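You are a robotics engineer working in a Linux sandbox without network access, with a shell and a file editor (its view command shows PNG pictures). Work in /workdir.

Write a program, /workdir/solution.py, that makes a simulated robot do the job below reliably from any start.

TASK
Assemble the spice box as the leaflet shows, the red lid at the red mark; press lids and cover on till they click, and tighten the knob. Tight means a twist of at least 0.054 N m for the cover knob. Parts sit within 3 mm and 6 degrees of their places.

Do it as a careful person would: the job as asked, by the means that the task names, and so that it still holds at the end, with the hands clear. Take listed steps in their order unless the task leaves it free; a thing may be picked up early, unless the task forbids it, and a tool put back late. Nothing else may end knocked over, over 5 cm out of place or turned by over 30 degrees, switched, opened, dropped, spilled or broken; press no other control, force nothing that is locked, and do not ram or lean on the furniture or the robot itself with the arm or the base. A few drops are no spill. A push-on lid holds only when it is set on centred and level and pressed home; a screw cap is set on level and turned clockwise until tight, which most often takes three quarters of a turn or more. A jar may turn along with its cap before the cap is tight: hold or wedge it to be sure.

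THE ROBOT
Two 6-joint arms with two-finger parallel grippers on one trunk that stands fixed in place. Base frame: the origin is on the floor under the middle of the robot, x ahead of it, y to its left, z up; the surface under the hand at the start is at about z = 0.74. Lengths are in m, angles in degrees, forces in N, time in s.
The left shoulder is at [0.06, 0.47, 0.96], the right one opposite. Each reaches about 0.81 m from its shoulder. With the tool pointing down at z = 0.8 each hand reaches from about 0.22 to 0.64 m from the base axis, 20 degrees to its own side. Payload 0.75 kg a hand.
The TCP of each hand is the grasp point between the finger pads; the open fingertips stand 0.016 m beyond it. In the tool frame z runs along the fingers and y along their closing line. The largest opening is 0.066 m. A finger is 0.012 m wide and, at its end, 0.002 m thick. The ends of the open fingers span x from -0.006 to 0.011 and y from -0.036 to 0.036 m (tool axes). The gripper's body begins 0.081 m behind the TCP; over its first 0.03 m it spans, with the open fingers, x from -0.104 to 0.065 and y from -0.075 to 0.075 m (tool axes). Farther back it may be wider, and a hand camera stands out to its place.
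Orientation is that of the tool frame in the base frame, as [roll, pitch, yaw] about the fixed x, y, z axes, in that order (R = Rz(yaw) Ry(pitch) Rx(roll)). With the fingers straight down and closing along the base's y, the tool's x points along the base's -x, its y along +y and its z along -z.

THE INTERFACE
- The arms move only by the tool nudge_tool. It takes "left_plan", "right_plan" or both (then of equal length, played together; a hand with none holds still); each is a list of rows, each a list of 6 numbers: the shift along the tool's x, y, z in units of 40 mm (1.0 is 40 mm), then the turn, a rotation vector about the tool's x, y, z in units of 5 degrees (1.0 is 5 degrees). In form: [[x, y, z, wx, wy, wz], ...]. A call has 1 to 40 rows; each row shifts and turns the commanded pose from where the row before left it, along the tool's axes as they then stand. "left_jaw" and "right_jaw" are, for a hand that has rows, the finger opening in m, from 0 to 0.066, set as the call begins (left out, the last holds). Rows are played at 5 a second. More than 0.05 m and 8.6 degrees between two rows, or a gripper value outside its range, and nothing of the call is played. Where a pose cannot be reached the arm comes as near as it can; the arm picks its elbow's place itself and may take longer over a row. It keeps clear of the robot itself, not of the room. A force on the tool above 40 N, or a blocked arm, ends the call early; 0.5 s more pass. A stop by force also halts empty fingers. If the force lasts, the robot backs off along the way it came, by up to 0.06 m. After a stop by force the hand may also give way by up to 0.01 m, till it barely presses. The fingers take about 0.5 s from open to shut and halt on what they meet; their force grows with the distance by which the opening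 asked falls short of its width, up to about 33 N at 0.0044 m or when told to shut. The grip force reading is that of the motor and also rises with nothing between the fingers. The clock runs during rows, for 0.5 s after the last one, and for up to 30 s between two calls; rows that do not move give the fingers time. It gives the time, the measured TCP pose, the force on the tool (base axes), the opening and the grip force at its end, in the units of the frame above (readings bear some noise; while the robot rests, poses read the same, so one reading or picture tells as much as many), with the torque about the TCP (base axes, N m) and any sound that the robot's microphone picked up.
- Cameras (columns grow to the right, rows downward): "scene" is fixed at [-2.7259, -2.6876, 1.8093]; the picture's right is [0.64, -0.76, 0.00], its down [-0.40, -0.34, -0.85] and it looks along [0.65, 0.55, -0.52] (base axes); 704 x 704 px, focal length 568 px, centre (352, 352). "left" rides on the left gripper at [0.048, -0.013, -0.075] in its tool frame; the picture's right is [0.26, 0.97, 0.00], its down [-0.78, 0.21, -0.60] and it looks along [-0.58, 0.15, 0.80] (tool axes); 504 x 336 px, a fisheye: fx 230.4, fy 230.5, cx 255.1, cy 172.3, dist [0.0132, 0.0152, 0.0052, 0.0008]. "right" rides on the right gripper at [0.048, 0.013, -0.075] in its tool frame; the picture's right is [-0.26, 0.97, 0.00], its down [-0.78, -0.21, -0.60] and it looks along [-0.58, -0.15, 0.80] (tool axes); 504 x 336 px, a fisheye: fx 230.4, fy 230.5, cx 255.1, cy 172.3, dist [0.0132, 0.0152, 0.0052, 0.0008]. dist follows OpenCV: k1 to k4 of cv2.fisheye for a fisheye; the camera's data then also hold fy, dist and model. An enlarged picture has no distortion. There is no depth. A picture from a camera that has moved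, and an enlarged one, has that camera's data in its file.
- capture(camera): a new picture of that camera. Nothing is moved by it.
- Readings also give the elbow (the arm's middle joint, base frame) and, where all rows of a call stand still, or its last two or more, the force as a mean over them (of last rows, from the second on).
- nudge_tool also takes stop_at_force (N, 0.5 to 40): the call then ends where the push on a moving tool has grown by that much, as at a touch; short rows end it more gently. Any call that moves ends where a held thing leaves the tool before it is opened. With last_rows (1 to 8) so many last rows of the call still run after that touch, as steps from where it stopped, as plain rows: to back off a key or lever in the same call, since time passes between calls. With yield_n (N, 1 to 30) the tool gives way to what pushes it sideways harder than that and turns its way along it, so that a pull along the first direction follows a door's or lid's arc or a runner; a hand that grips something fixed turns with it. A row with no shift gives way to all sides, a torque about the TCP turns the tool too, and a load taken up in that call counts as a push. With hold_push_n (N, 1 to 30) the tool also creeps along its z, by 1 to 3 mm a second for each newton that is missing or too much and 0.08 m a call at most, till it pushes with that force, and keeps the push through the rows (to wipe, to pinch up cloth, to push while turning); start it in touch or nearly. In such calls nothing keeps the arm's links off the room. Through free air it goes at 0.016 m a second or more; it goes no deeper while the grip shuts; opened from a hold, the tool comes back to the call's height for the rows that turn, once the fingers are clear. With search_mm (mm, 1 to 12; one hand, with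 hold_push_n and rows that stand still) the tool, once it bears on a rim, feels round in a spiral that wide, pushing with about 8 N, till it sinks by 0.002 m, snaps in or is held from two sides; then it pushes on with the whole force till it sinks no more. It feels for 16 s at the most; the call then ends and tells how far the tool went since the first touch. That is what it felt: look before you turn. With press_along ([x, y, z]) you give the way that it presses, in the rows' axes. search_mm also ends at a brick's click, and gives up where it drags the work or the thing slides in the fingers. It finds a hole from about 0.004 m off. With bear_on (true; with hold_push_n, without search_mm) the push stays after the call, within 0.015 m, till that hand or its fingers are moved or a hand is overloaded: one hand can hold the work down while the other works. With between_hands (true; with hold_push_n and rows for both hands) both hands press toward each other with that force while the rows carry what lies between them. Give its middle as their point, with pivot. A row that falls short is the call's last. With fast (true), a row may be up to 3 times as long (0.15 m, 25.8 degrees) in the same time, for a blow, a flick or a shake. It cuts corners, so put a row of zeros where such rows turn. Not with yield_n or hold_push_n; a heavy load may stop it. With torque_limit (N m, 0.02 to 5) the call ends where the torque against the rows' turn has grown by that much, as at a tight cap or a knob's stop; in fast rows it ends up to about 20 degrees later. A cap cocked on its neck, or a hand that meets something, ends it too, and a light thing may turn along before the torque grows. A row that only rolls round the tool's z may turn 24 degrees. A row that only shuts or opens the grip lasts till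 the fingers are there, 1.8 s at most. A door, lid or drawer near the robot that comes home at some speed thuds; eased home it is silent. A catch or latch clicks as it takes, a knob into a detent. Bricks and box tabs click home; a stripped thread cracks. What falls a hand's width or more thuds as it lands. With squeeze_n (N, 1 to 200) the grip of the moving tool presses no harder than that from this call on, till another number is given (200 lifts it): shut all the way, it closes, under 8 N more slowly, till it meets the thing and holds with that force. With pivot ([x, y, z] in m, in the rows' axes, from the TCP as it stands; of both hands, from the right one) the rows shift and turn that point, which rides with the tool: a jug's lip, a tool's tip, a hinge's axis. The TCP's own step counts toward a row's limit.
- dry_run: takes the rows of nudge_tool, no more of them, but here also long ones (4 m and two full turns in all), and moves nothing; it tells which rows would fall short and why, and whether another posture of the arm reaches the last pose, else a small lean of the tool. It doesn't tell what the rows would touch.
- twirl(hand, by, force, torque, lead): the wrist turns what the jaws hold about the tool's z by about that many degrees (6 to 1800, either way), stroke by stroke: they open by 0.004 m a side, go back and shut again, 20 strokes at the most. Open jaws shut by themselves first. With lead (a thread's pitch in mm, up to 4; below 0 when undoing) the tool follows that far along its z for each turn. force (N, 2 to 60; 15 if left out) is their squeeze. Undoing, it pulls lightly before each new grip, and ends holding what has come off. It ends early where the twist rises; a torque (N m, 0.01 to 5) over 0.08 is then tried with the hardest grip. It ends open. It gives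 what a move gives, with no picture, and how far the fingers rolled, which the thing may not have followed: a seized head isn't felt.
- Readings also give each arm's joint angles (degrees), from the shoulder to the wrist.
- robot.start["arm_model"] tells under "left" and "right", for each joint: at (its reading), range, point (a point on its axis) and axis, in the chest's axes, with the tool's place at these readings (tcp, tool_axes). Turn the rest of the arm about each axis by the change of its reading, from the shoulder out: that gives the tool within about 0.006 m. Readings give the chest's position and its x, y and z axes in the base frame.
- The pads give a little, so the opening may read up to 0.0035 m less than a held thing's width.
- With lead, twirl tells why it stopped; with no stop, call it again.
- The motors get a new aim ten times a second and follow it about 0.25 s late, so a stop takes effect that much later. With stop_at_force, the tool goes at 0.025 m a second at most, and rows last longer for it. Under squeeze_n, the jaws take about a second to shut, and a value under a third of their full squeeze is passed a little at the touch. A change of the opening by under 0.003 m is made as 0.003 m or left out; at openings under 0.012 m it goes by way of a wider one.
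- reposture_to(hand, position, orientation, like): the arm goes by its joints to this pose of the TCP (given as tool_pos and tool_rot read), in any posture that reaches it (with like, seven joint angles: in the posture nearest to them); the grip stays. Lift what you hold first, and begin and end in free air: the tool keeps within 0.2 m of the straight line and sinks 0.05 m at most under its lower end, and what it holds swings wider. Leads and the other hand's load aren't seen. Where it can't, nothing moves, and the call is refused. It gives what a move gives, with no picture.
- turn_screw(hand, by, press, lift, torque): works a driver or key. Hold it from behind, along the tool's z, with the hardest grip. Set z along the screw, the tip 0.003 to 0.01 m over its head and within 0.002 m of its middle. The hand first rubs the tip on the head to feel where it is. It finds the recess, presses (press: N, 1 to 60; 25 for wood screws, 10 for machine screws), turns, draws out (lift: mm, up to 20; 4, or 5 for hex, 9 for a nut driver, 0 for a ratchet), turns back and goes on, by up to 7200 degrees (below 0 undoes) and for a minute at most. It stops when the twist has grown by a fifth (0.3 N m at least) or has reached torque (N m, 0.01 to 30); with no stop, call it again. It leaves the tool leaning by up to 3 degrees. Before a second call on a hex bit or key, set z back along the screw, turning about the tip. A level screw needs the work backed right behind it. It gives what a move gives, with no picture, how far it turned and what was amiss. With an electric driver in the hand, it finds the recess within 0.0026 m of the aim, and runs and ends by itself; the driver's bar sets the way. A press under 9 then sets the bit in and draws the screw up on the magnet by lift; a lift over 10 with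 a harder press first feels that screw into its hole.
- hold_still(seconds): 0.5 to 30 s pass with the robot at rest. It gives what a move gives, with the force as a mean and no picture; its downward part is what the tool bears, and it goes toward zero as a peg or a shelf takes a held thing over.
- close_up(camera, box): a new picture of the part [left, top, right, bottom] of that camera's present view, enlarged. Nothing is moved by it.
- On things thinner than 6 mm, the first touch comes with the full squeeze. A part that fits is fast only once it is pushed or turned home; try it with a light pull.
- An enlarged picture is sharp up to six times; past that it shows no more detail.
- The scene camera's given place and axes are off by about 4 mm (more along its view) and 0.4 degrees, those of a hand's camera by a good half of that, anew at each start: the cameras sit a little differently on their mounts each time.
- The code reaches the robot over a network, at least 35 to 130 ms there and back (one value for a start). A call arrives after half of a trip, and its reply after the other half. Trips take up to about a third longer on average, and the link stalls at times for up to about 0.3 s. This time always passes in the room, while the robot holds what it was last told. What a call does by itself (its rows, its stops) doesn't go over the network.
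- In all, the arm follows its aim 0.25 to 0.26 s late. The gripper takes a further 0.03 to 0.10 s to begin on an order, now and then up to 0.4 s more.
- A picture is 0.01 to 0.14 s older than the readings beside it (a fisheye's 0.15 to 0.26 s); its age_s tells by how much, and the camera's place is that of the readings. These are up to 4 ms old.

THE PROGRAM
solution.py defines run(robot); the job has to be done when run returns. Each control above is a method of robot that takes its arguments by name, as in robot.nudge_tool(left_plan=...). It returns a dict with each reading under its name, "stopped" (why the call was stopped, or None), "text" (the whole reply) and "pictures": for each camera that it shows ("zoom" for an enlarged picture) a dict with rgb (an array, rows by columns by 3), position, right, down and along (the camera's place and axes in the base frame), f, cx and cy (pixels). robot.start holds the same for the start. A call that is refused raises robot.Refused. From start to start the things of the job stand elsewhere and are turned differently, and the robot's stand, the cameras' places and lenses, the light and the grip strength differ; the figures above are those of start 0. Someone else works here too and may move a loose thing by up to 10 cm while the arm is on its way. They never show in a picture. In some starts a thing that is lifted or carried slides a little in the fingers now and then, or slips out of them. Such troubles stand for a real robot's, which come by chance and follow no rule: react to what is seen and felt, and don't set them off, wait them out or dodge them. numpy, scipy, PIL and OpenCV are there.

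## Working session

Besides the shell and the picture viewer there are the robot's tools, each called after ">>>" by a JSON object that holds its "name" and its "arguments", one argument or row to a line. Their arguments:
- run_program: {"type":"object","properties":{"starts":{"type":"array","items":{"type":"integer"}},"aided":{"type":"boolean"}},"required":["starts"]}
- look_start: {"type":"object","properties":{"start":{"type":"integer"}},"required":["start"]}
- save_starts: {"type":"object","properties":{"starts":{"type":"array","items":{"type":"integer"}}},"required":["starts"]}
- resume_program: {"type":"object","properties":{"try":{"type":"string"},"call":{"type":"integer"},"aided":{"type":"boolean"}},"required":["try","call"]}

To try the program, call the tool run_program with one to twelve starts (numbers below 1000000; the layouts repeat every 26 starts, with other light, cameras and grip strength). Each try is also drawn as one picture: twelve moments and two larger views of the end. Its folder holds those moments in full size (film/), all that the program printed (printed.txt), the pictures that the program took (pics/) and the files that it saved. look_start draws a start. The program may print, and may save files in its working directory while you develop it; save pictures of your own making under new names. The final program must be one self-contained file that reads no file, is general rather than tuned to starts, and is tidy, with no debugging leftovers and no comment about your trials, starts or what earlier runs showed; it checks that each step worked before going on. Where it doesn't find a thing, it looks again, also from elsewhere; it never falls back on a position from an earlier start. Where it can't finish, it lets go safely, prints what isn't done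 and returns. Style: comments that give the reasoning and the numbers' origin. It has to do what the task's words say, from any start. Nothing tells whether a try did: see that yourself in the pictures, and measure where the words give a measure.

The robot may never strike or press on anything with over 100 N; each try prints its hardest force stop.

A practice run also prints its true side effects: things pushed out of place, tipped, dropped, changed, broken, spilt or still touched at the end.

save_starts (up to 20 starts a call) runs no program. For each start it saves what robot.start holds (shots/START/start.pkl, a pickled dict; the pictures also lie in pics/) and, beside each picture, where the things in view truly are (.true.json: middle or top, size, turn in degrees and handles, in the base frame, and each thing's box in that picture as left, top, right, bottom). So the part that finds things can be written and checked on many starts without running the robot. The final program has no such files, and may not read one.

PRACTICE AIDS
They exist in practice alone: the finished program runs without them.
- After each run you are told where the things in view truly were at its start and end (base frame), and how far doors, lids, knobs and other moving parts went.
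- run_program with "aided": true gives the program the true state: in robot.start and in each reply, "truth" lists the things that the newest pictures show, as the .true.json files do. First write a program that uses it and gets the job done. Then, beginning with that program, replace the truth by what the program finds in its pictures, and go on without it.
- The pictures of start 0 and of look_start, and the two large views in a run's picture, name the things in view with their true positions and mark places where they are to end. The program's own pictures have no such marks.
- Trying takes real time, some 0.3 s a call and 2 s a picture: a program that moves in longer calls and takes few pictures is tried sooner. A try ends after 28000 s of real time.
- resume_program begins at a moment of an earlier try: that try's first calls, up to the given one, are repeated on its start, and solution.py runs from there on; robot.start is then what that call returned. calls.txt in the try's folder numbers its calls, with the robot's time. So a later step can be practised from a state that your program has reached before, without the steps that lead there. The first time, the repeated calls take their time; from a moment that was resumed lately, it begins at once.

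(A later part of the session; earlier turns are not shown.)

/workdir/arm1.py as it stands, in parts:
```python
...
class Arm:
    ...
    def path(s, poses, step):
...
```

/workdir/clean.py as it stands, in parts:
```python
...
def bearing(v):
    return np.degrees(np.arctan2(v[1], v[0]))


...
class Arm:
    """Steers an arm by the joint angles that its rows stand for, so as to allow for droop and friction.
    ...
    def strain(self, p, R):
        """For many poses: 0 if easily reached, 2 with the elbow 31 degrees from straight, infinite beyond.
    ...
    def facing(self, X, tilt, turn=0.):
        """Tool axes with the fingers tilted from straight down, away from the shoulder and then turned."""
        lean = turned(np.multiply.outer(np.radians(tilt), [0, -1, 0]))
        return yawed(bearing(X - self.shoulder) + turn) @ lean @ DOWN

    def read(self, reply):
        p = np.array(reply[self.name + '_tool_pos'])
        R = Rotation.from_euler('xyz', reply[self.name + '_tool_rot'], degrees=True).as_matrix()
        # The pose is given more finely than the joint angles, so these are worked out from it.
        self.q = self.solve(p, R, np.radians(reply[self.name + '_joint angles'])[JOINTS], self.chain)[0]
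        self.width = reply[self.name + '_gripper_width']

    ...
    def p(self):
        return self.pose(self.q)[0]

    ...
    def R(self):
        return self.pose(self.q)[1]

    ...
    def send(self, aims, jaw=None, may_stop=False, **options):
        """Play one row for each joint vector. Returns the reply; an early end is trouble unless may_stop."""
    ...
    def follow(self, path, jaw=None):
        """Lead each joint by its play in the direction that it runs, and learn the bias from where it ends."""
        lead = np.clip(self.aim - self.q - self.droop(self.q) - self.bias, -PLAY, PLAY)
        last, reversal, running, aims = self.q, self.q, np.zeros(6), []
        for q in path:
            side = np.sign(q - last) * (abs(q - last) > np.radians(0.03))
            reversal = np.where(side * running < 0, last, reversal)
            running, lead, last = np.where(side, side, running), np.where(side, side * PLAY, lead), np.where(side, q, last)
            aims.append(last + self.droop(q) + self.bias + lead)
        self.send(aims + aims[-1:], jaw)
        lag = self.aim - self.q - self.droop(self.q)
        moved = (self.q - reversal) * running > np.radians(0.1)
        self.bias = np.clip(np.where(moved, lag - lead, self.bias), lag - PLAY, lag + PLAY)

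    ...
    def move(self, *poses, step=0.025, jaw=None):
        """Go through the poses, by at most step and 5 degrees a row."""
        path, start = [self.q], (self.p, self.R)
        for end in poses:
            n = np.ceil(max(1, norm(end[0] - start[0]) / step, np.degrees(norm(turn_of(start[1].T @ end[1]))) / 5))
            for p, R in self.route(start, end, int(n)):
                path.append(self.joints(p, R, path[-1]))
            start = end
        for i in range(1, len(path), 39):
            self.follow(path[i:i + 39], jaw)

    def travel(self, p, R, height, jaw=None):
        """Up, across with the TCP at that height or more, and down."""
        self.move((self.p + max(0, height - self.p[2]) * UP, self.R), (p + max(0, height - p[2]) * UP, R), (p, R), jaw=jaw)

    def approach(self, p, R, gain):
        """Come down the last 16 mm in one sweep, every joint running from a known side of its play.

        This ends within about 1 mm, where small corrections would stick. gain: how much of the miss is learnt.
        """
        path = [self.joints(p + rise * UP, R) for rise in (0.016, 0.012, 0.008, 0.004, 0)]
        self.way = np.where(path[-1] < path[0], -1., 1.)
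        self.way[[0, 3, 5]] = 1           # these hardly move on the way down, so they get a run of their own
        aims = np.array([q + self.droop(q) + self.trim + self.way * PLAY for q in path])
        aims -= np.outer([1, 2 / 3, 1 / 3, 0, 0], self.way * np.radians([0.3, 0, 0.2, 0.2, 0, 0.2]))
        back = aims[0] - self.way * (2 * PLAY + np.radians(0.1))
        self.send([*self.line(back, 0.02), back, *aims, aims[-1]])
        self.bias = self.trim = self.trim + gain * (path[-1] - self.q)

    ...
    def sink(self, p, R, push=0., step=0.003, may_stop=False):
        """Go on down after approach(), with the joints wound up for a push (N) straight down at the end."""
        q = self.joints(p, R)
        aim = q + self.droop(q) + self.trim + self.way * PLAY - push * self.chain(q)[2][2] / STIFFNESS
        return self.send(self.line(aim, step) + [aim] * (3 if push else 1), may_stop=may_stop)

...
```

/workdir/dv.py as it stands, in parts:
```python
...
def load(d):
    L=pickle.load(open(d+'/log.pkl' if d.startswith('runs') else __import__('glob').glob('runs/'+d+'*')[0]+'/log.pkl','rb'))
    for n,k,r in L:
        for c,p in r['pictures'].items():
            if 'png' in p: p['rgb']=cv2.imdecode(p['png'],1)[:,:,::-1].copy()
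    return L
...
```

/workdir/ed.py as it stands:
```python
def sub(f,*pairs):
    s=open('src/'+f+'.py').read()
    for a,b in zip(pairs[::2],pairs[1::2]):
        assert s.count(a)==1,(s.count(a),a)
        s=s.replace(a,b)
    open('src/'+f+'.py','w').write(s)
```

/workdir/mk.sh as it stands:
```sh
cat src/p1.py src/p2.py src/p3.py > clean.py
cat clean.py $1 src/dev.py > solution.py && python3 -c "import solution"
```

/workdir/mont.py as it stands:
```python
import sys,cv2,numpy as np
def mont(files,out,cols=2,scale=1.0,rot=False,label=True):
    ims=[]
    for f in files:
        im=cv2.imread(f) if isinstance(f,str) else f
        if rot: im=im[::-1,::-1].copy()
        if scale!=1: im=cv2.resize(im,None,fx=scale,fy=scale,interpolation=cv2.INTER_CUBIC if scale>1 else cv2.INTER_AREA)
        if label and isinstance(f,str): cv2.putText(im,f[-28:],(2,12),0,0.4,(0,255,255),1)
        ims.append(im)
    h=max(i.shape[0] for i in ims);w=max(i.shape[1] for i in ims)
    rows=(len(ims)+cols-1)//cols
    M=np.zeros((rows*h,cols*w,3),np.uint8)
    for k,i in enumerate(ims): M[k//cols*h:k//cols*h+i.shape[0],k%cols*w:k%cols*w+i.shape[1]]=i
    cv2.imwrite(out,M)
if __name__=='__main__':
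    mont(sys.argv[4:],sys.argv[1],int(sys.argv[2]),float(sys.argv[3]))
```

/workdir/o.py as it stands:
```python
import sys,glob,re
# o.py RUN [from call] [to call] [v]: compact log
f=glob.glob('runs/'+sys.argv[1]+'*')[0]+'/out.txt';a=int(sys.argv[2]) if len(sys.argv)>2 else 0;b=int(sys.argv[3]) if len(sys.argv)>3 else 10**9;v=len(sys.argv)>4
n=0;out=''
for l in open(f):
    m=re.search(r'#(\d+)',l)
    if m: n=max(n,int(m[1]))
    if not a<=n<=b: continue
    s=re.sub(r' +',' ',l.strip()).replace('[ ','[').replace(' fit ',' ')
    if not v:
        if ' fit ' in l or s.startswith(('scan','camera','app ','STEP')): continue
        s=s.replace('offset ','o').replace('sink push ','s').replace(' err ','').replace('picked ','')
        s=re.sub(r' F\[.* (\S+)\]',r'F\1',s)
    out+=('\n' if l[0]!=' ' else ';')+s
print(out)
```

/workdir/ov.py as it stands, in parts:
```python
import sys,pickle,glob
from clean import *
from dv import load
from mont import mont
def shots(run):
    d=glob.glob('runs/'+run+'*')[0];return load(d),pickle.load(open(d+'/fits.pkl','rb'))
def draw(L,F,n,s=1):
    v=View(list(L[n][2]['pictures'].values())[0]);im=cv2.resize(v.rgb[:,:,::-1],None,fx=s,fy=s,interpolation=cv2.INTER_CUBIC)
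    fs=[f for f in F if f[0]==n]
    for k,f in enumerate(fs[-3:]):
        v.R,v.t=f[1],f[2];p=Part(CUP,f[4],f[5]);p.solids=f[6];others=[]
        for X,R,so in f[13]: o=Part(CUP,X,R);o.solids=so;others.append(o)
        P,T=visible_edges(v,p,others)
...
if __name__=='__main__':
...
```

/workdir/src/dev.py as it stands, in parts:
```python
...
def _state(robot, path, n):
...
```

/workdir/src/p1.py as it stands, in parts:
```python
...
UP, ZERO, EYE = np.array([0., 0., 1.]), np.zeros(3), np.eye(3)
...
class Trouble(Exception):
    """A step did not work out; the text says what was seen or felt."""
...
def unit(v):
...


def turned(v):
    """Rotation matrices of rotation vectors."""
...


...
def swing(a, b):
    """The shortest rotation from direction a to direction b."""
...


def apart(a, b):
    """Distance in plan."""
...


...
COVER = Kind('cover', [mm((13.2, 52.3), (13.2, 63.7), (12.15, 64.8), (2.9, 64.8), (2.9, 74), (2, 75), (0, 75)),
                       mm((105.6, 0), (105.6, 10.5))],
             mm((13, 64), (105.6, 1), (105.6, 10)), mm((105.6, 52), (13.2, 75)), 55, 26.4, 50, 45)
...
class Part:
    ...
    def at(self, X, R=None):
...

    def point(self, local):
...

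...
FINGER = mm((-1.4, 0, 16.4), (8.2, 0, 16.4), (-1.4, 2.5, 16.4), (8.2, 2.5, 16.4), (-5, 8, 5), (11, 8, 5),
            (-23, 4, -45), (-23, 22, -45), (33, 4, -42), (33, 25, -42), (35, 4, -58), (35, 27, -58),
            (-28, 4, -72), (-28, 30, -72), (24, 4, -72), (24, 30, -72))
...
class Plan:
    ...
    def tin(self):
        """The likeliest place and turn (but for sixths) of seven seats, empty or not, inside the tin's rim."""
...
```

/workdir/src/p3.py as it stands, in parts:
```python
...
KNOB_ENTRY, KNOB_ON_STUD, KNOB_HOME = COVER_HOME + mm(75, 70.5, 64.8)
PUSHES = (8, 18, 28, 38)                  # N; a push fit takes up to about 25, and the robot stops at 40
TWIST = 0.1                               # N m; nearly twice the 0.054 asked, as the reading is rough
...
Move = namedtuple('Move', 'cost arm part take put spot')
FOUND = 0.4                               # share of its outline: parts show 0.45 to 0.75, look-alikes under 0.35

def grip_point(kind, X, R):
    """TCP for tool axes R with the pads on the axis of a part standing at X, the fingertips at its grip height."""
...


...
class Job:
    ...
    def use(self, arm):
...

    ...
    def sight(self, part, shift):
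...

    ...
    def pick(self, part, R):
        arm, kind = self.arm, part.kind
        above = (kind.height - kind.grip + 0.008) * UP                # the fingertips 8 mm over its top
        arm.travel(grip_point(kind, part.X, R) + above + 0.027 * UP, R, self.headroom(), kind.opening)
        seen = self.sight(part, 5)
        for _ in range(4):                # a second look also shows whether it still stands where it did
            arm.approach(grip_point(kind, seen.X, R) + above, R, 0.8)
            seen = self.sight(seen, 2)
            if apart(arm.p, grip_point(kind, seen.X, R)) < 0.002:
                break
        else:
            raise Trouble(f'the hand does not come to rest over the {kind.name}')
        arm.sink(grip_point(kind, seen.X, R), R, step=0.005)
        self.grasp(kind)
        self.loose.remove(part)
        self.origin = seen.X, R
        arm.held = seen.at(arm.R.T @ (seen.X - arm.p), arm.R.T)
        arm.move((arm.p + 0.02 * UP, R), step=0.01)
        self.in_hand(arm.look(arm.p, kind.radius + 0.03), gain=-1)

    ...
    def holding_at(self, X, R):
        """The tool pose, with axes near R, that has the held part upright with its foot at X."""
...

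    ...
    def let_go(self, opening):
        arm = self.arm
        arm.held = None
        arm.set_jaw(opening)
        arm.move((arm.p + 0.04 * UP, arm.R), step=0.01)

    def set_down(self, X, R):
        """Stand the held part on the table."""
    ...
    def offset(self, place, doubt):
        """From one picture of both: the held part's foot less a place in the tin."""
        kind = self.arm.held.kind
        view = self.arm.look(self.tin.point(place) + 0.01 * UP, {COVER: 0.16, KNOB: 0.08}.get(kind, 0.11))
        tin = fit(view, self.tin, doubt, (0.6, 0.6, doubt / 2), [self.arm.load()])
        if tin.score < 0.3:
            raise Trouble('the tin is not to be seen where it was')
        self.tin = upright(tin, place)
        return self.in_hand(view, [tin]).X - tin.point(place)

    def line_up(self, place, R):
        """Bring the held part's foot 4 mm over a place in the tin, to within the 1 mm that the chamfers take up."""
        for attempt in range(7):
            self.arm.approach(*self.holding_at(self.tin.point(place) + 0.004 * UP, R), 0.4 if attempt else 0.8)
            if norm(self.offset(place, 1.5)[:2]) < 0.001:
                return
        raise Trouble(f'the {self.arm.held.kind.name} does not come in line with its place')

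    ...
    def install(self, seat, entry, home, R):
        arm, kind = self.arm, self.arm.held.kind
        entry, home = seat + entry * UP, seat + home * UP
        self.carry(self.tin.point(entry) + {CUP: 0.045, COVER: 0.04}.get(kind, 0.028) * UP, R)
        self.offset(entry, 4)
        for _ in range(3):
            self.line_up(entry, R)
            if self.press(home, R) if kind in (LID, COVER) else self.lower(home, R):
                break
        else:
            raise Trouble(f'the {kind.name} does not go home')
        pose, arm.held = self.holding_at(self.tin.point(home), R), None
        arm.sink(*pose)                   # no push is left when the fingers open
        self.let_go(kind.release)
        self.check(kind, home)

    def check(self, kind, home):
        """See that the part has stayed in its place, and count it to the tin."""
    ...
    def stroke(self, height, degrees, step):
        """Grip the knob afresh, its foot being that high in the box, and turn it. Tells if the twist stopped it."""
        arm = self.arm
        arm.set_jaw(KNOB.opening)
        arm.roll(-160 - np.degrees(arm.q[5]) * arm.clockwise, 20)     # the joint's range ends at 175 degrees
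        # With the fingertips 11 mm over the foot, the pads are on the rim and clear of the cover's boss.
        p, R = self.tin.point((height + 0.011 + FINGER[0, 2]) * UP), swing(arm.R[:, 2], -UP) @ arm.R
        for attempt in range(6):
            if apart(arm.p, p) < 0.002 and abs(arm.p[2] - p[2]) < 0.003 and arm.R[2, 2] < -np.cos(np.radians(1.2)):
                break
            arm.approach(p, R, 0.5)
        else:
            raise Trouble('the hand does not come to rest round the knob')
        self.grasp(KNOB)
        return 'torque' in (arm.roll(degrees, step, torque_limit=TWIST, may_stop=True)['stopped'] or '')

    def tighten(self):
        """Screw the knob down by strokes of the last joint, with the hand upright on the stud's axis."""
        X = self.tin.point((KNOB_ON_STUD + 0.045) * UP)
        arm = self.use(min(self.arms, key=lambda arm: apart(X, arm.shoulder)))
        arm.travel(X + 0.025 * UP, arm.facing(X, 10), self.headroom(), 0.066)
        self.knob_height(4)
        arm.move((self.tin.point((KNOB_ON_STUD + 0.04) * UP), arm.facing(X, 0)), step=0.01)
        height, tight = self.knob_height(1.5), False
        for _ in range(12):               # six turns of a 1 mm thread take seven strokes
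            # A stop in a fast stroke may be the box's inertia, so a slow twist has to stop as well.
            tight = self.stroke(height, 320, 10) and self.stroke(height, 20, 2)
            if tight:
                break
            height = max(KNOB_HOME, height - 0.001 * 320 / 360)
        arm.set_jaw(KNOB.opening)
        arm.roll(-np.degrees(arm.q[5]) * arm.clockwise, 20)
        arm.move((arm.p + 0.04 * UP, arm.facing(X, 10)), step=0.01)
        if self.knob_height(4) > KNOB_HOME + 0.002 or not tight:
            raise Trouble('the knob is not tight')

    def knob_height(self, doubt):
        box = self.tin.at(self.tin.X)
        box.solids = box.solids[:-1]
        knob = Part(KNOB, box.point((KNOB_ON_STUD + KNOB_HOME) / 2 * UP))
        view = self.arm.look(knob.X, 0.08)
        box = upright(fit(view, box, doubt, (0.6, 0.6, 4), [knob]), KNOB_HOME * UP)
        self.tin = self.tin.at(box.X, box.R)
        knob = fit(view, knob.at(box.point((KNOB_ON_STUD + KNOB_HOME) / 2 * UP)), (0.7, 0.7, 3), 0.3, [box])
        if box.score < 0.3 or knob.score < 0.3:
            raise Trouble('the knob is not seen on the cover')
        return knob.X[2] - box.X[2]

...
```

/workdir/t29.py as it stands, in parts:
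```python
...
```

>>> {"name": "run_program", "arguments": {
  "starts": [3,1],
  "aided": true
}}

```text
start 3: the program ran to its end; ended at 749 s after 517 calls; force stops 0; side effects: none; picture: runs/031_start3/film.png
truly, at the start (base frame, m): spice tin middle [0.458, -0.044, 0.756], turned -92.0 degrees; spice cup middle [0.326, 0.338, 0.762], turned -81.0 degrees; spice cup middle [0.436, 0.154, 0.762], turned 53.0 degrees; spice cup middle [0.58, 0.285, 0.762], turned 97.0 degrees; spice cup middle [0.528, 0.128, 0.762], turned 53.0 degrees; spice cup middle [0.579, 0.215, 0.762], turned 93.0 degrees; spice cup middle [0.455, 0.288, 0.762], turned 125.0 degrees; spice cup middle [0.342, 0.178, 0.762], turned -41.0 degrees; red cup lid middle [0.631, -0.129, 0.751], turned -162.0 degrees; yellow cup lid middle [0.617, 0.112, 0.751], turned -84.0 degrees; green cup lid middle [0.689, -0.335, 0.751], turned -132.0 degrees; black cup lid middle [0.609, -0.039, 0.751], turned -99.0 degrees; white cup lid middle [0.655, 0.252, 0.751], turned -21.0 degrees; blue cup lid middle [0.623, 0.032, 0.751], turned -90.0 degrees; orange cup lid middle [0.591, -0.263, 0.751], turned -113.0 degrees; clear cover middle [0.409, -0.304, 0.777], turned -100.0 degrees
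truly, at the end (base frame, m): spice tin middle [0.458, -0.042, 0.756], turned -92.0 degrees; spice cup middle [0.427, 0.014, 0.766], turned -115.0 degrees; spice cup middle [0.522, -0.044, 0.766], turned 83.0 degrees; spice cup middle [0.424, -0.097, 0.766], turned 75.0 degrees; spice cup middle [0.458, -0.042, 0.766], turned 35.0 degrees; spice cup middle [0.491, 0.012, 0.766], turned 53.0 degrees; spice cup middle [0.395, -0.041, 0.766], turned 93.0 degrees; spice cup middle [0.488, -0.098, 0.766], turned -45.0 degrees; red cup lid middle [0.395, -0.041, 0.794], turned -140.0 degrees; yellow cup lid middle [0.424, -0.097, 0.794], turned -109.0 degrees; green cup lid middle [0.488, -0.098, 0.794], turned -103.0 degrees; black cup lid middle [0.522, -0.044, 0.794], turned -124.0 degrees; white cup lid middle [0.491, 0.012, 0.794], turned -52.0 degrees; blue cup lid middle [0.427, 0.014, 0.794], turned -123.0 degrees; orange cup lid middle [0.458, -0.042, 0.794], turned -87.0 degrees; clear cover middle [0.458, -0.042, 0.798], turned -78.0 degrees
outer cup 1: the cup is not to be seen where it was
tightening the knob: the knob is not seen on the cover
tightening the knob: the right arm cannot reach [ 0.5 -0.0  0.9]
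tightening the knob: the right arm cannot reach [ 0.5 -0.0  0.9]
tightening the knob: the right arm cannot reach [ 0.5 -0.0  0.9]
tightening the knob: the right arm cannot reach [ 0.5 -0.0  0.9]
withdrawing: the right arm cannot reach [ 0.5 -0.0  0.9]
Not done: tightening the knob.
calls 517 cpu 63

start 1: the program ran to its end; ended at 899 s after 544 calls; force stops 0; side effects: none; picture: runs/031_start1/film.png
truly, at the start (base frame, m): spice tin middle [0.391, 0.001, 0.756], turned -88.0 degrees; spice cup middle [0.353, 0.209, 0.762], turned 95.0 degrees; spice cup middle [0.371, 0.295, 0.762], turned -122.0 degrees; spice cup middle [0.509, 0.354, 0.762], turned -157.0 degrees; spice cup middle [0.276, 0.264, 0.762], turned -107.0 degrees; spice cup middle [0.423, 0.383, 0.762], turned -57.0 degrees; spice cup middle [0.613, 0.34, 0.762], turned 67.0 degrees; spice cup middle [0.478, 0.162, 0.762], turned 47.0 degrees; red cup lid middle [0.55, -0.071, 0.751], turned 81.0 degrees; black cup lid middle [0.557, 0.012, 0.751], turned -12.0 degrees; white cup lid middle [0.504, 0.26, 0.751], turned -9.0 degrees; blue cup lid middle [0.574, 0.097, 0.751], turned -71.0 degrees; orange cup lid middle [0.575, -0.148, 0.751], turned -95.0 degrees; clear cover middle [0.405, -0.245, 0.777], turned -91.0 degrees; cover knob middle [0.603, -0.219, 0.753], turned 67.0 degrees; drum handle middle [0.395, 0.52, 0.778], turned -90.0 degrees
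truly, at the end (base frame, m): spice tin middle [0.387, 0.0, 0.756], turned -88.0 degrees; spice cup middle [0.422, -0.055, 0.766], turned 113.0 degrees; spice cup middle [0.417, 0.056, 0.766], turned -160.0 degrees; spice cup middle [0.451, 0.002, 0.766], turned 169.0 degrees; spice cup middle [0.323, -0.003, 0.766], turned -113.0 degrees; spice cup middle [0.358, -0.056, 0.766], turned -126.0 degrees; spice cup middle [0.353, 0.054, 0.766], turned 27.0 degrees; spice cup middle [0.387, 0.0, 0.766], turned 28.0 degrees; red cup lid middle [0.323, -0.003, 0.794], turned 102.0 degrees; yellow cup lid middle [0.358, -0.056, 0.794], turned -117.0 degrees; green cup lid middle [0.422, -0.055, 0.794], turned 59.0 degrees; black cup lid middle [0.451, 0.002, 0.794], turned -19.0 degrees; white cup lid middle [0.417, 0.056, 0.794], turned -33.0 degrees; blue cup lid middle [0.353, 0.054, 0.794], turned -130.0 degrees; orange cup lid middle [0.387, 0.0, 0.794], turned -72.0 degrees; clear cover middle [0.387, 0.0, 0.798], turned -70.0 degrees
the blue lid: the hand does not come to rest over the lid
the cover: the tin is not to be seen where it was
The spice box is assembled.
calls 544 cpu 62
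```

```bash
cd /workdir; python3 o.py 031_start3 400 | cut -c1-900; python3 o.py 031_start3 488 520 v | cut -c1-1500 | head -4
```

```text
;w13.7 held [17.2 0.1 26.6];o[2.9 -1.1 32.6];o[0.5 -0.6 2.5];s8[0.4 -0.8 1.2]F10.0;#409 heard: snap;s18[0.5 -1.2 0.1]F14.8;s0[0.3 -1.5 1.3]F3.0
PLAN #413 yellow [617 111] left c1.3 30/0;s0[-2.4 0.2 -3.1]F2.2;w13.7 held [9.6 0.1 27.1];o[-0.8 -4.6 33.8];o[-0.5 1.2 2.0];o[1.1 -0.1 5.6];o[-0.2 1.4 2.6];o[-0.0 -0.9 5.8];s8[-0.7 -0.5 0.6]F8.4;#433 heard: snap;s18[-0.4 -0.3 -0.8]F13.8;s0[-0.2 -1.0 0.4]F3.4
PLAN #437 red [632 -129] right c1.0 30/0;s0[-2.2 1.1 -3.1]F1.1;w13.7 held [11.2 -0.2 26.8];o[8.5 2.9 36.7];o[0.5 -0.2 4.1];s8[-0.4 0.1 0.1]F9.3;#454 heard: snap;s18[0.1 0.2 -1.0]F16.8;s0[-0.1 0.6 0.0]F5.7
PLAN #458 cover [414 -308] right c0.0 15/0;s0[-0.2 0.2 -0.7]F2.0;w25.1 held [18.5 -0.1 69.3];o[-1.7 2.7 39.6];o[0.8 -1.7 0.9];o[-0.3 0.2 3.5];s8[0.1 0.2 -0.1]F8.0;s18[0.3 0.4 -0.1]F13.7;#475 heard: snap;s28[0.4 0.2 -0.4]F21.1;s0[0.2 0.4 -0.7]F0.9
PLAN #479 knob [608 -338] right c0.0 15/0;s0[0.6 2.2 1.5]F1.1;w28.1 held [9.2 -0.1 30.8];o[-1.3 2.5 33.4];o[3.0 0.0 5.9];o[-0.9 0.6 4.1];o[1.3 -1.0 3.9];o[-0.8 0.0 4.1];s0[-1.9 2.2 4.5]F6.1;o[-1.9 2.3 4.4];s5[-1.2 2.9 4.3]F8.4;o[-1.0 3.2 4.3];o[0.6 -0.2 3.1];s0[0.1 0.5 0.3]F4.9;o[0.2 0.4 0.4];s0[0.2 0.5 0.4]F4.4;knob height 70.4
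tightening the knob: the knob is not seen on the cover
tightening the knob: the right arm cannot reach [0.5 -0.0 0.9]
tightening the knob: the right arm cannot reach [0.5 -0.0 0.9]
tightening the knob: the right arm cannot reach [0.5 -0.0 0.9]
tightening the knob: the right arm cannot reach [0.5 -0.0 0.9]
withdrawing: the right arm cannot reach [0.5 -0.0 0.9]
Not done: tightening the knob.
calls 517 cpu 63
;#489 tin 0.45 d[0.3 -0.6 -0.2] lean[0.2 0.0] T[2 -1 0];#489 knob 0.57 d[0.3 0.1 -0.2] lean[0.2 -0.4];#489 knob 0.54 d[0.0 0.0 0.0] lean[0.2 -0.4];offset [-1.3 2.5 33.4];app [2.6 0.2 2.1] trim [2 -48 108 -1 -78 1] q [47 44 60 -3 64 -4] way [1 1];#491 tin 0.44 d[-0.8 0.2 0.1] lean[0.3 0.0] T[2 -1 0];#491 knob 0.61 d[0.4 0.2 -0.3] lean[-0.1 -0.3];#491 knob 0.55 d[0.0 0.0 0.0] lean[-0.2 -0.2];offset [3.0 0.0 5.9];app [-1.0 0.3 -0.2] trim [2 -40 92 -12 -64 0] q [47 44 61 -3 63 -3] way [1 1];#493 tin 0.44 d[-0.5 -0.0 -0.3] lean[0.2 -0.0] T[2 -1 -1];#493 knob 0.59 d[0.5 0.2 -0.4] lean[0.2 -0.4];#493 knob 0.53 d[0.0 0.0 0.0] lean[0.1 -0.3];offset [-0.9 0.6 4.1];app [0.7 -1.4 0.5] trim [6 -32 81 -9 -59 -5] q [47 44 61 -3 63 -3] way [1 1];#495 tin 0.43 d[-0.8 0.1 0.2] lean[0.3 -0.1] T[1 -1 0];#495 knob 0.60 d[0.4 0.3 -0.3] lean[-0.0 -0.1];#495 knob 0.51 d[0.0 0.0 0.0] lean[-0.1 -0.0];offset [1.3 -1.0 3.9];app [-0.5 -0.0 0.0] trim [4 -27 71 -3 -52 -15] q [48 43 61 -3 63 -3] way [1 1];#497 tin 0.43 d[-0.2 -0.1 -0.1] lean[0.3 0.0] T[2 -1 0];#497 knob 0.59 d[0.1 -0.1 -0.1] lean[-0.0 -0.0];#497 knob 0.58 d[0.0 -0.0 -0.0] lean[-0.1 0.0];offset [-0.8 0.0 4.1];sink push 0 err [-1.9 2.2 4.5] F[-2.9 -2.5 6.1];#499 tin 0.43 d[-0.7 0.3 0.2] lean[0.3 -0.1] T[2 -1 0];#499 knob 0.58 d[0.1 -0.1 -0.1] lean[0.3 -0.4];#499 knob 0.58 d[-0.0 -0.0 -0.0] lean[0.3 -0.4];offset [-1.9 2.3 4.4];sink push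 5 err [-1.2 2.9 4.3] F[-3.2 -2.3 8.4];#501 tin 0.43 d[-0.5 0.0 -0.0] lean[0.3 -0.1] T[2 -1 0];#501 knob 0.50
STEP #509 tightening the knob;#511 tin 0.44 d[0.1 0.2 0.8] lean[0.2 -0.2] T[2 -1 1];#511 knob 0.46 d[0.3 0.1 2.7] lean[-0.3 -0.2];knob height 70.4;#513 tin 0.10 d[0.4 -1.2 0.1] lean[0.2 0.4] T[3 -3 1];#513 knob 0.13 d[-0.6 0.5 -1.7] lean[0.1 0.0]
tightening the knob: the knob is not seen on the cover
tightening the knob: the right arm cannot reach [0.5 -0.0 0.9]
```

```bash
cd /workdir && python3 o.py 031_start1 330 | cut -c1-1300
```

```text
SURVEY #334
SURVEYED #350 missing []
PLAN #350 blue [575 96] left c0.8 20/20;s0[-1.7 1.7 -3.2]F2.0;w13.6 held [7.5 0.1 27.2];o[8.2 0.0 32.8];o[0.5 3.5 1.0];o[1.5 -0.6 4.6];o[-0.1 -1.3 5.5];o[1.3 -1.1 4.4];o[-0.8 0.7 3.0];o[0.4 0.3 3.7];s8[-0.5 0.2 0.3]F8.2;s18[-0.9 0.1 0.1]F15.0;s28[-1.0 0.2 -0.0]F20.2;#379 heard: snap;s38[-0.7 0.9 -1.7]F26.1;s0[-0.6 0.5 -0.5]F3.6
PLAN #383 yellow [574 186] left c0.4 15/0;s0[-2.8 0.6 -3.7]F2.5;w13.6 held [4.1 0.2 27.1];o[2.9 -2.3 30.9];o[1.1 -0.0 5.2];o[-0.6 0.3 2.9];s8[-1.1 -0.7 -0.1]F9.8;#401 heard: snap;s18[-0.5 -0.9 -1.3]F16.4;s0[-0.5 -1.4 -0.1]F5.4
PLAN #405 red [552 -71] right c0.5 20/0;s0[-2.3 -1.7 -2.2]F1.7;w13.6 held [5.7 -0.1 28.0];o[-1.5 3.5 32.8];o[-0.0 -0.6 3.7];s8[-0.5 0.3 -0.4]F9.2;#420 heard: snap;s18[-0.7 -0.2 -1.5]F16.0;s0[-0.8 0.5 -0.7]F4.2
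PLAN #424 cover [407 -248] right c0.0 10/0;s0[-0.0 1.0 -0.0]F5.9;w24.8 held [14.7 -0.2 69.9];o[-4.7 1.6 40.6]
the cover: the tin is not to be seen where it was;s2[0.4 1.5 1.4]F10.6
SURVEY #446
SURVEYED #450 missing []
PLAN #450 cover [407 -246] right c0.2 20/-10;s0[-0.9 1.5 -0.2]F1.9;w25.2 held [23.5 -0.4 68.7];o[0.6 -1.7 38.3];o[-0.6 -0.6 2.3];s8[0.5 -0.9 -0.4]F4.6;s18[0.8 -0.6 -0.8]F11.9;#467 heard: snap;s28[1.3 -0.1 -1.8]F18.3;s0[1.2 -0.2 -0.8]F0.9
PLAN #471 knob [607 -220] right c0.0 10/0;s0[-3.6 -0.2 -4.0]F0.5;w28.0 held [2.8 -0.2 27.9];o[-2.1 0.6 30.6];o[2.4 2.1 5.0];o[-1.5 -0.3 4.6];o[0.2 -0.5 4.4];s0[0.1 0.1 1.1]F1.3;o[0.3 -0.2 1.4];s0[0.5 0.0 -1.0]F3.6;knob height 69.5;knob height 69.0;stroke h4.2 False J6 160 w28.0 M0.07 d[-0.2 -1.2 -1.4];stroke h3.3 False J6 161 w28.4 M0.10 d[-0.8 1.0 -1.9];stroke h2.4 False J6 160 w28.4 M0.05 d[-1.1 0.3 -1.6];stroke h1.5 False J6 160 w28.4 M0.06 d[-1.8 0.5 -0.6];stroke h0.6 False J6 161 w28.0 M0.07 d[-2.1 1.0 -0.1];stroke h0.0 False J6 160 w28.4 M0.08 d[-1.6 -0.4 -2.8];#533 stopped in row 27 (right hand): the torque grew by the amount asked;stroke h0.0 True J6 87 w28.0 M-0.10 d[-5.4 1.9 -1.8];#539 stopped in row 4 (right hand): the torque grew by the amount asked;stroke h0.0 True J6 -156 w28.0 M0.09 d[0.2 0.9 -2.4];knob height 64.3
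The spice box is assembled.
calls 544 cpu 62
```

```bash
cd /workdir && python3 t29.py runs/031_start3 right 509 517; python3 - <<'E'
from dv import load
L=load('runs/031_start3')
for n in range(510,518):
    d=L[n][2];print(n,L[n][0],d.get('right_tool_pos'),d.get('right_tool_rot'),d.get('right_joint angles'))
E
python3 o.py 031_start1 300 334 v | cut -c1-1800; python3 o.py 031_start1 432 440 v | cut -c1-1200;  python3 ov.py 031_start3 511 513; cp v/a.jpg v/b.jpg; python3 ov.py 031_start1 433 435 437; python3 -c "
import cv2,numpy as np
a,b=cv2.imread('v/a.jpg'),cv2.imread('v/b.jpg');b=np.pad(b,((0,0),(0,a.shape[1]-b.shape[1]),(0,0)));cv2.imwrite('v/a.jpg',np.vstack([b,a]))"
```

```text
510 4 t741.4 q [47.61 46.2  49.22 -3.15 76.82 -3.28] lag [ 0.46  0.12  1.15 -0.28 -1.08  0.48] rd [ 0.1  -0.12] z898.7 None
512 5 t743.4 q [47.73 65.59 19.05 -3.5  98.95 -3.06] lag [ 0.45 -3.27  5.36 -0.13 -3.3   0.57] rd [ 0.31 -0.65] z858.8 None
514 4 t745.1 q [47.76 66.39 18.06 -3.5  99.24 -3.04] lag [ 0.41 -4.07  6.34 -0.12 -3.59  0.56] rd [-0.29  0.64] z855.6 None
515 4 t746.5 q [47.77 66.32 18.16 -3.5  99.2  -3.03] lag [ 0.41 -4.    6.24 -0.12 -3.56  0.55] rd [-0.32  0.54] z855.8 None
516 4 t747.9 q [47.78 65.84 19.09 -3.5  98.66 -3.09] lag [ 0.39 -3.52  5.32 -0.13 -3.01  0.6 ] rd [ 0.16 -0.29] z856.0 None
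510 nudge_tool [0.4614, -0.0464, 0.8987] [-176.4, 7.6, -128.4] [47.6, 46.3, 0.0, 49.1, -3.1, 76.9, -3.4]
511 close_up None None None
512 nudge_tool [0.4619, -0.0461, 0.8588] [-176.7, -3.7, -129.8] [47.7, 65.9, 0.0, 18.4, -3.5, 99.3, -3.1]
513 close_up None None None
514 nudge_tool [0.462, -0.0455, 0.8556] [-176.7, -3.8, -129.8] [47.7, 66.1, 0.0, 18.7, -3.5, 98.9, -3.1]
515 nudge_tool [0.4619, -0.0455, 0.8558] [-176.7, -3.8, -129.8] [47.7, 66.0, 0.0, 18.7, -3.5, 98.9, -3.1]
516 nudge_tool [0.4618, -0.0454, 0.856] [-176.7, -3.7, -129.7] [47.8, 66.0, 0.0, 18.8, -3.5, 98.9, -3.1]
517 nudge_tool [0.4616, -0.0453, 0.8561] [-176.7, -3.7, -129.7] [47.8, 66.0, 0.0, 18.8, -3.5, 98.9, -3.1]
;#303 orange 0.63 d[0.3 0.1 0.1] lean[0.3 0.6] T[0 0 1] tilt1;#303 orange 0.21 d[0.0 0.0 0.0] lean[-0.0 0.6] T[1 -1 1] tilt1;picked w13.6 held [6.2 -0.1 28.0];#305 tin 0.45 d[1.0 0.9 -0.1] lean[0.2 0.2] T[0 -1 0];#305 orange 0.56 d[0.0 -0.1 0.0] lean[-0.1 -0.5] T[0 -1 1] tilt1;#305 orange 0.56 d[0.0 -0.0 0.0] lean[-0.3 -0.7] T[0 -1 1] tilt1;offset [-3.0 3.9 30.6];app [-1.6 0.5 -0.5] trim [-8 12 -42 9 30 -22] q [55 44 70 -1 52 1] way [1 1];#307 tin 0.42 d[-0.4 0.2 0.1] lean[0.2 0.3] T[0 0 0];#307 orange 0.56 d[0.1 -0.0 0.1] lean[-0.3 -0.2] T[1 0 1];#307 orange 0.55 d[-0.0 -0.0 -0.0] lean[-0.0 0.3] T[1 0 1];offset [-1.4 -0.1 3.3];app [0.8 0.8 1.3] trim [-7 12 -32 9 28 -28] q [55 44 70 -1 52 1] way [1 1];#309 tin 0.43 d[-0.3 -0.6 -0.5] lean[0.1 0.4] T[0 -1 0];#309 orange 0.55 d[0.0 -0.0 0.0] lean[-0.1 -0.4] T[0 0 1];#309 orange 0.55 d[-0.0 -0.0 -0.0] lean[-0.1 -0.2] T[0 0 1];offset [1.0 1.2 5.8];app [0.1 0.5 1.1] trim [-6 10 -17 1 11 -21] q [55 44 70 -1 52 0] way [1 1];#311 tin 0.42 d[-0.2 -0.4 0.4] lean[0.2 0.3] T[0 -1 0];#311 orange 0.54 d[0.0 0.0 0.1] lean[0.0 -0.4] T[0 -1 1];#311 orange 0.53 d[-0.0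 0.0 -0.0] lean[0.2 0.0] T[0 -1 1];offset [0.0 0.6 4.7];sink push 8 err [-0.7 0.8 0.6] F[0.2 -0.8 12.0];sink push 18 err [-0.7 0.9 0.4] F[0.7 -0.8 16.1];#314 heard: snap;sink push 28 err [-1.0 0.1 -1.0] F[2.4 1.3 21.0];sink push 0 err [-0.6 0.8 0.2] F[-0.8 -1.4 3.6];#318 tin 0.42 d[0.3 -0.2 0.2] lean[0.1 0.1] T[0 -1 0];#318 lid 0.57 d[-0.5 0.5 1.1] lean[0.1 -0.4] T[1 -1 1]
STEP #318 the blue lid
PLAN #318 blue [575 96] left c0.5 20/0;#321 blue 0.65 d[-1.5 -0.5 0.1] lean[-0.1 -0.0] T[-1 -1 0];app [-0.9 -1.9 1.1] trim [-26 -48 117 20 -70 -56] q [37 57 52 -2 51 -2] way [1 1];#323 blue 0.65 d[0.1 -0.1 0.8] lean[-0.1 -0.1] T[-1 -1 1];app [0.1 1.8 -3.7] trim [-17 -80 129 27 -81 -52] q [37 57 52 -2 51 -2] way [1 1];#325 blue 0.66 d[0.2 -0.2 -0.0] lean[-0.0 -0.0] T[-1 -1 1];app [0.8 -2.4 2.6] trim [-23 -88 181 8 -103 -55] q [37 57 52 -2 51 -2] way [1 1];#327 blue 0.67 d[-0.2 0.0 -0.1] lean[-0.1 0.0] T[-1 -1 1];app [-1.1 2.0 -3.4] trim [-22 -106 174 30 -125 -67] q [37 57 52 -3 51 -2] way [1 1];#329 blue 0.66 d[0.4 -0.0 0.3] lean[-0.2 -0.0] T[0 -1 1]
the blue lid: the hand does not come to rest over the lid;#333 tin 0.59 d[0.3 -0.6 0.1] lean[-0.3 0.2] T[1 -1 0];#333 tin 0.31 d[2.9 -0.3 -1.7] lean[-0.3 -0.1] T[-34 51 -2];#334 tin 0.63 d[0.1 0.6 0.0] lean[-0.1 -0.1] T[1 -1 0]
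SURVEY #334
;#432 cover 0.59 d[-0.0 -0.3 0.9] lean[0.8 0.7] T[0 -1 1] tilt1;#432 cover 0.47 d[-0.1 -0.0 0.2] lean[0.7 0.7] T[0 -1 1] tilt1;#432 cover 0.19 d[0.0 0.0 0.0] lean[0.5 0.6] T[1 -1 0] tilt1;#432 cover 0.29 d[0.0 0.0 0.0] lean[0.5 0.6] T[1 -1 0] tilt1;picked w24.8 held [14.7 -0.2 69.9];#434 tin 0.34 d[0.8 -0.5 -1.3] lean[0.3 -0.1] T[0 -1 1];#434 cover 0.61 d[0.6 0.7 -0.4] lean[-0.4 -0.5] T[1 0 0];#434 cover 0.54 d[0.2 -0.2 -0.3] lean[-0.4 -0.2] T[2 0 0];#434 cover 0.58 d[0.0 -0.0 -0.0] lean[-0.2 0.1] T[1 -1 1];#434 cover 0.58 d[0.0 -0.0 -0.0] lean[-0.2 0.1] T[1 -1 1];offset [-4.7 1.6 40.6];app [-0.6 -2.6 -2.9] trim [1 26 -113 -18 77 -13] q [55 45 61 -1 64 0] way [1 1];#436 tin 0.30 d[-0.5 0.1 -0.3] lean[0.4 0.0] T[0 0 1]
the cover: the tin is not to be seen where it was;#438 cover 0.60 d[0.1 -0.1 -0.1] lean[0.5 0.4] T[-1 -1 0];#438 cover 0.49 d[0.9 0.3 -0.4] lean[-0.0 0.2] T[0 -1 0];#438 cover 0.60 d[-0.0 -0.0 -0.0] lean[0.4 0.3] T[-1 -1 0];#438 cover 0.43 d[0.0 0.0 0.0] lean[0.4 0.3] T[-1 -1 0];app [1.9 0.5 0.2] trim [-1 0 -61 10 33 -41] q [33 21 112 -2 37 1] way [1 1];sink push 2 err [0.4 1.5 1.4] F[-1.7 -2.5 10.6]Traceback (most recent call last):
  File "/workdir/ov.py", line 18, in <module>
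    mont([draw(L,F,n) for n in ns],'v/a.jpg',min(3,len(ns)))
          ~~~~^^^^^^^
  File "/workdir/ov.py", line 8, in draw
    v=View(list(L[n][2]['pictures'].values())[0]);im=cv2.resize(v.rgb[:,:,::-1],None,fx=s,fy=s,interpolation=cv2.INTER_CUBIC)
           ~~~~~~~~~~~~~~~~~~~~~~~~~~~~~~~~~~^^^
IndexError: list index out of range
```

View /workdir/v/a.jpg

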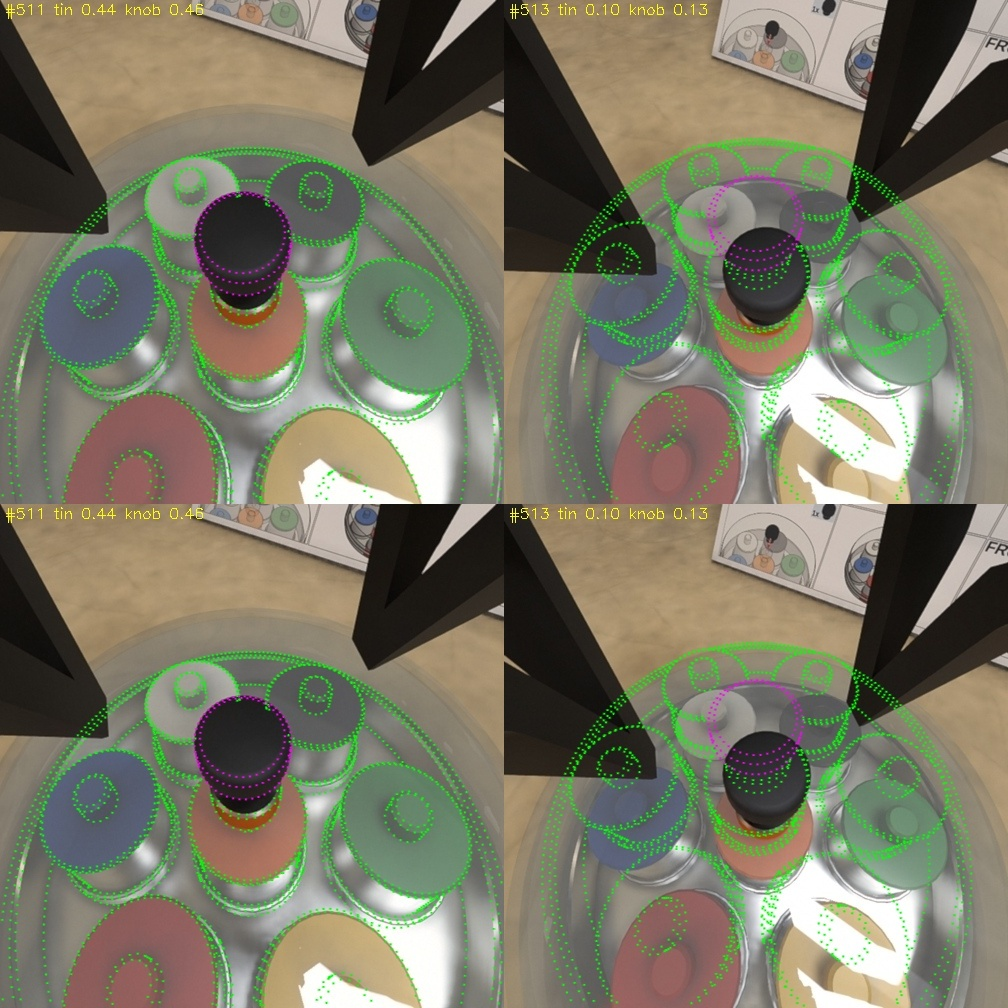

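```bash
cd /workdir && python3 - <<'E'
from dv import load
L=load('runs/031_start3')
for n in range(510,516):
    d=L[n][2];print(n,L[n][0],d.get('clock'),{c:(p['position'],p.get('age_s')) for c,p in d['pictures'].items()},d.get('right_force'))
E
ls runs/031_start3/pics | tail -8; ls runs/031_start3/pics | wc -l; du -sh runs; df -h /workdir | tail -1
```

```text
510 nudge_tool 741.4 {} [-3.2, -3.5, 0.5]
511 close_up None {'zoom': (array([ 0.4124, -0.08  ,  0.9657]), 0.231)} None
512 nudge_tool 743.4 {} [3.4, 3.5, -1.2]
513 close_up None {'zoom': (array([ 0.4215, -0.0675,  0.9324]), 0.232)} None
514 nudge_tool 745.1 {} [4.3, 5.2, -1.6]
515 nudge_tool 746.5 {} [5.5, 4.7, -1.0]
554_zoom.json
554_zoom.png
558_zoom.json
558_zoom.png
560_zoom.json
560_zoom.png
562_zoom.json
562_zoom.png
506
1.2G	runs
/dev/vda        252G  3.1G   79G   4% /
```

```bash
cd /workdir && cat > /tmp/e3.py <<'E'
from ed import sub
sub('p2',
"""    def read(self, reply):
""",'''    def eased(self, p, R):
        """The pose, leaned away from the shoulder if that is needed to keep the elbow 40 degrees from straight."""
        leans = turned(np.outer(np.radians(np.arange(25)), unit(np.cross(p - self.shoulder, UP)))) @ R
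        return p, leans[np.argmax(self.strain(np.tile(p, (25, 1)), leans) < 0.45)]

    def read(self, reply):
''',
"self.send(aims + aims[-1:], jaw)","self.send(aims + aims[-1:] * 2, jaw)                          # at rest by the time that a picture shows",
"range(1, len(path), 39):\n            self.follow(path[i:i + 39], jaw)","range(1, len(path), 38):\n            self.follow(path[i:i + 38], jaw)",
"        self.move((self.p + max(0, height - self.p[2]) * UP, self.R), (p + max(0, height - p[2]) * UP, R), (p, R), jaw=jaw)",
"""        self.move(self.eased(self.p + max(0, height - self.p[2]) * UP, self.R),
                  self.eased(p + max(0, height - p[2]) * UP, R), (p, R), jaw=jaw)""",
"back, *aims, aims[-1]])","back, *aims, aims[-1], aims[-1]])")
sub('p3',
"PUSHES = (8, 18, 28, 38)                  # N; a push fit takes up to about 25, and the robot stops at 40",
"PUSHES = (8, 18, 28, 38, 48)              # N asked; friction leaves 35 of the last, and a push fit takes up to 25",
"""        for _ in range(4):                # a second look also shows whether it still stands where it did
            arm.approach(grip_point(kind, seen.X, R) + above, R, 0.8)
            seen = self.sight(seen, 2)
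            if apart(arm.p, grip_point(kind, seen.X, R)) < 0.002:
                break
""","""        for attempt in range(6):          # a second look also shows whether it still stands where it did
            arm.approach(grip_point(kind, seen.X, R) + above, R, 0.3 if attempt else 0.7)
            seen = self.sight(seen, 2)
            # The pads are 10 mm wide, and the open fingers have 7 mm or more to spare on each side.
            miss = (arm.p - grip_point(kind, seen.X, R)) * [1, 1, 0] @ R
            if abs(miss[0]) < 0.0025 and abs(miss[1]) < 0.003:
                break
""",
"arm.sink(grip_point(kind, seen.X, R), R, step=0.005)","arm.sink(grip_point(kind, seen.X, R), R)",
"arm.move((arm.p + 0.04 * UP, arm.R), step=0.01)\n\n    def set_down","arm.move(arm.eased(arm.p + 0.04 * UP, arm.R), step=0.01)\n\n    def set_down",
"        if tin.score < 0.3:\n            raise Trouble('the tin is not to be seen","        if tin.score < STILL_THERE:\n            raise Trouble('the tin is not to be seen",
"if box.score < 0.3 or knob.score < 0.3:","if box.score < STILL_THERE or knob.score < 0.3:",
"FOUND = 0.4 ","STILL_THERE = 0.22                        # the same for the tin near a known place: 0.3 or more, and 0.1 if it is not\nFOUND = 0.4 ",
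"for attempt in range(7):\n            self.arm.approach(*self.holding_at(self.tin.point(place) + 0.004 * UP, R), 0.4 if attempt else 0.8)",
"for attempt in range(10):\n            self.arm.approach(*self.holding_at(self.tin.point(place) + 0.004 * UP, R), 0.3 if attempt else 0.7)",
"""        self.let_go(kind.release)
        self.check(kind, home)
""","""        if kind is COVER:
            self.draw_near()
        self.let_go(kind.release)
        self.check(kind, home)

    def screwing_arm(self):
        \"\"\"The arm that best holds its hand upright over the knob, and how far the box had better come toward it.\"\"\"
        X, needs = self.tin.point((KNOB_ON_STUD + 0.03) * UP), []
        for arm in self.arms:
            shifts = np.outer(np.arange(0, 0.2, 0.004), unit((arm.shoulder - X) * [1, 1, 0]))
            easy = arm.strain(X + shifts, np.tile(arm.facing(X, 0), (len(shifts), 1, 1))) < 0.1
            needs.append((arm, shifts[np.argmax(easy) if easy.any() else -1]))
        return min(needs, key=lambda need: norm(need[1]))

    def draw_near(self):
        \"\"\"Slide the closed box by its boss into that arm's reach, by 30 mm at most, so that it keeps its place.\"\"\"
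        arm, shift = self.arm, self.screwing_arm()[1]
        if norm(shift) > 0.005:
            before = arm.p
            arm.move((before + unit(shift) * min(norm(shift), 0.03), arm.R), step=0.004)
            self.tin = self.tin.at(self.tin.X + (arm.p - before) * [1, 1, 0])
""",
"""        arm = self.use(min(self.arms, key=lambda arm: apart(X, arm.shoulder)))
""","""        arm = self.use(self.screwing_arm()[0])
""",
"arm.move((self.tin.point((KNOB_ON_STUD + 0.04) * UP), arm.facing(X, 0)), step=0.01)",
"arm.move(arm.eased(self.tin.point((KNOB_ON_STUD + 0.03) * UP), arm.facing(X, 0)), step=0.01)",
"p, R = self.tin.point((height + 0.011 + FINGER[0, 2]) * UP), swing(arm.R[:, 2], -UP) @ arm.R",
"p, R = arm.eased(self.tin.point((height + 0.011 + FINGER[0, 2]) * UP), swing(arm.R[:, 2], -UP) @ arm.R)",
"and arm.R[2, 2] < -np.cos(np.radians(1.2)):","and norm(arm.R[:, 2] - R[:, 2]) < np.radians(1.2):")
E
PYTHONPATH=. python3 /tmp/e3.py; cat > e.py <<'E'

def run(robot):
    job, steps = _state(robot, '031_start3', 458)
    job.run(steps)
E
sh mk.sh e.py; ls runs/031_start3 | grep state | tr '\n' ' '; sed -n '1,3p;500,512p' runs/031_start3/calls.txt | cut -c1-100
```

```text
state_0.pkl state_104.pkl state_122.pkl state_198.pkl state_221.pkl state_239.pkl state_261.pkl state_281.pkl state_299.pkl state_320.pkl state_349.pkl state_371.pkl state_390.pkl state_413.pkl state_437.pkl state_458.pkl state_479.pkl state_509.pkl 1 4.4 s nudge_tool
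2 4.5 s close_up
3 7.9 s nudge_tool
500 730.6 s nudge_tool
501 730.7 s close_up
502 733.5 s nudge_tool
503 733.6 s close_up
504 735.2 s nudge_tool
505 735.3 s close_up
506 736.5 s nudge_tool
507 737.9 s nudge_tool
508 739.7 s nudge_tool
509 739.8 s close_up
510 741.4 s nudge_tool
511 741.5 s close_up
512 743.4 s nudge_tool
```

```bash
cd /workdir && python3 -c "
from ed import sub
sub('p2','q[:, 0] = -np.radians(bearing((p - self.shoulder).T))','q[:, 0] = np.radians(bearing((p - self.shoulder).T)) * self.axes[0, 2]')
from clean import *
import pickle
class R_: start=pickle.load(open('shots/0/start.pkl','rb'))
for n in ('left','right'): a=Arm(R_,n);print(a.axes[0],a.clockwise)
" && sh mk.sh e.py
```

```text
[ 0.  0. -1.] -1.0
[0. 0. 1.] 1.0
```

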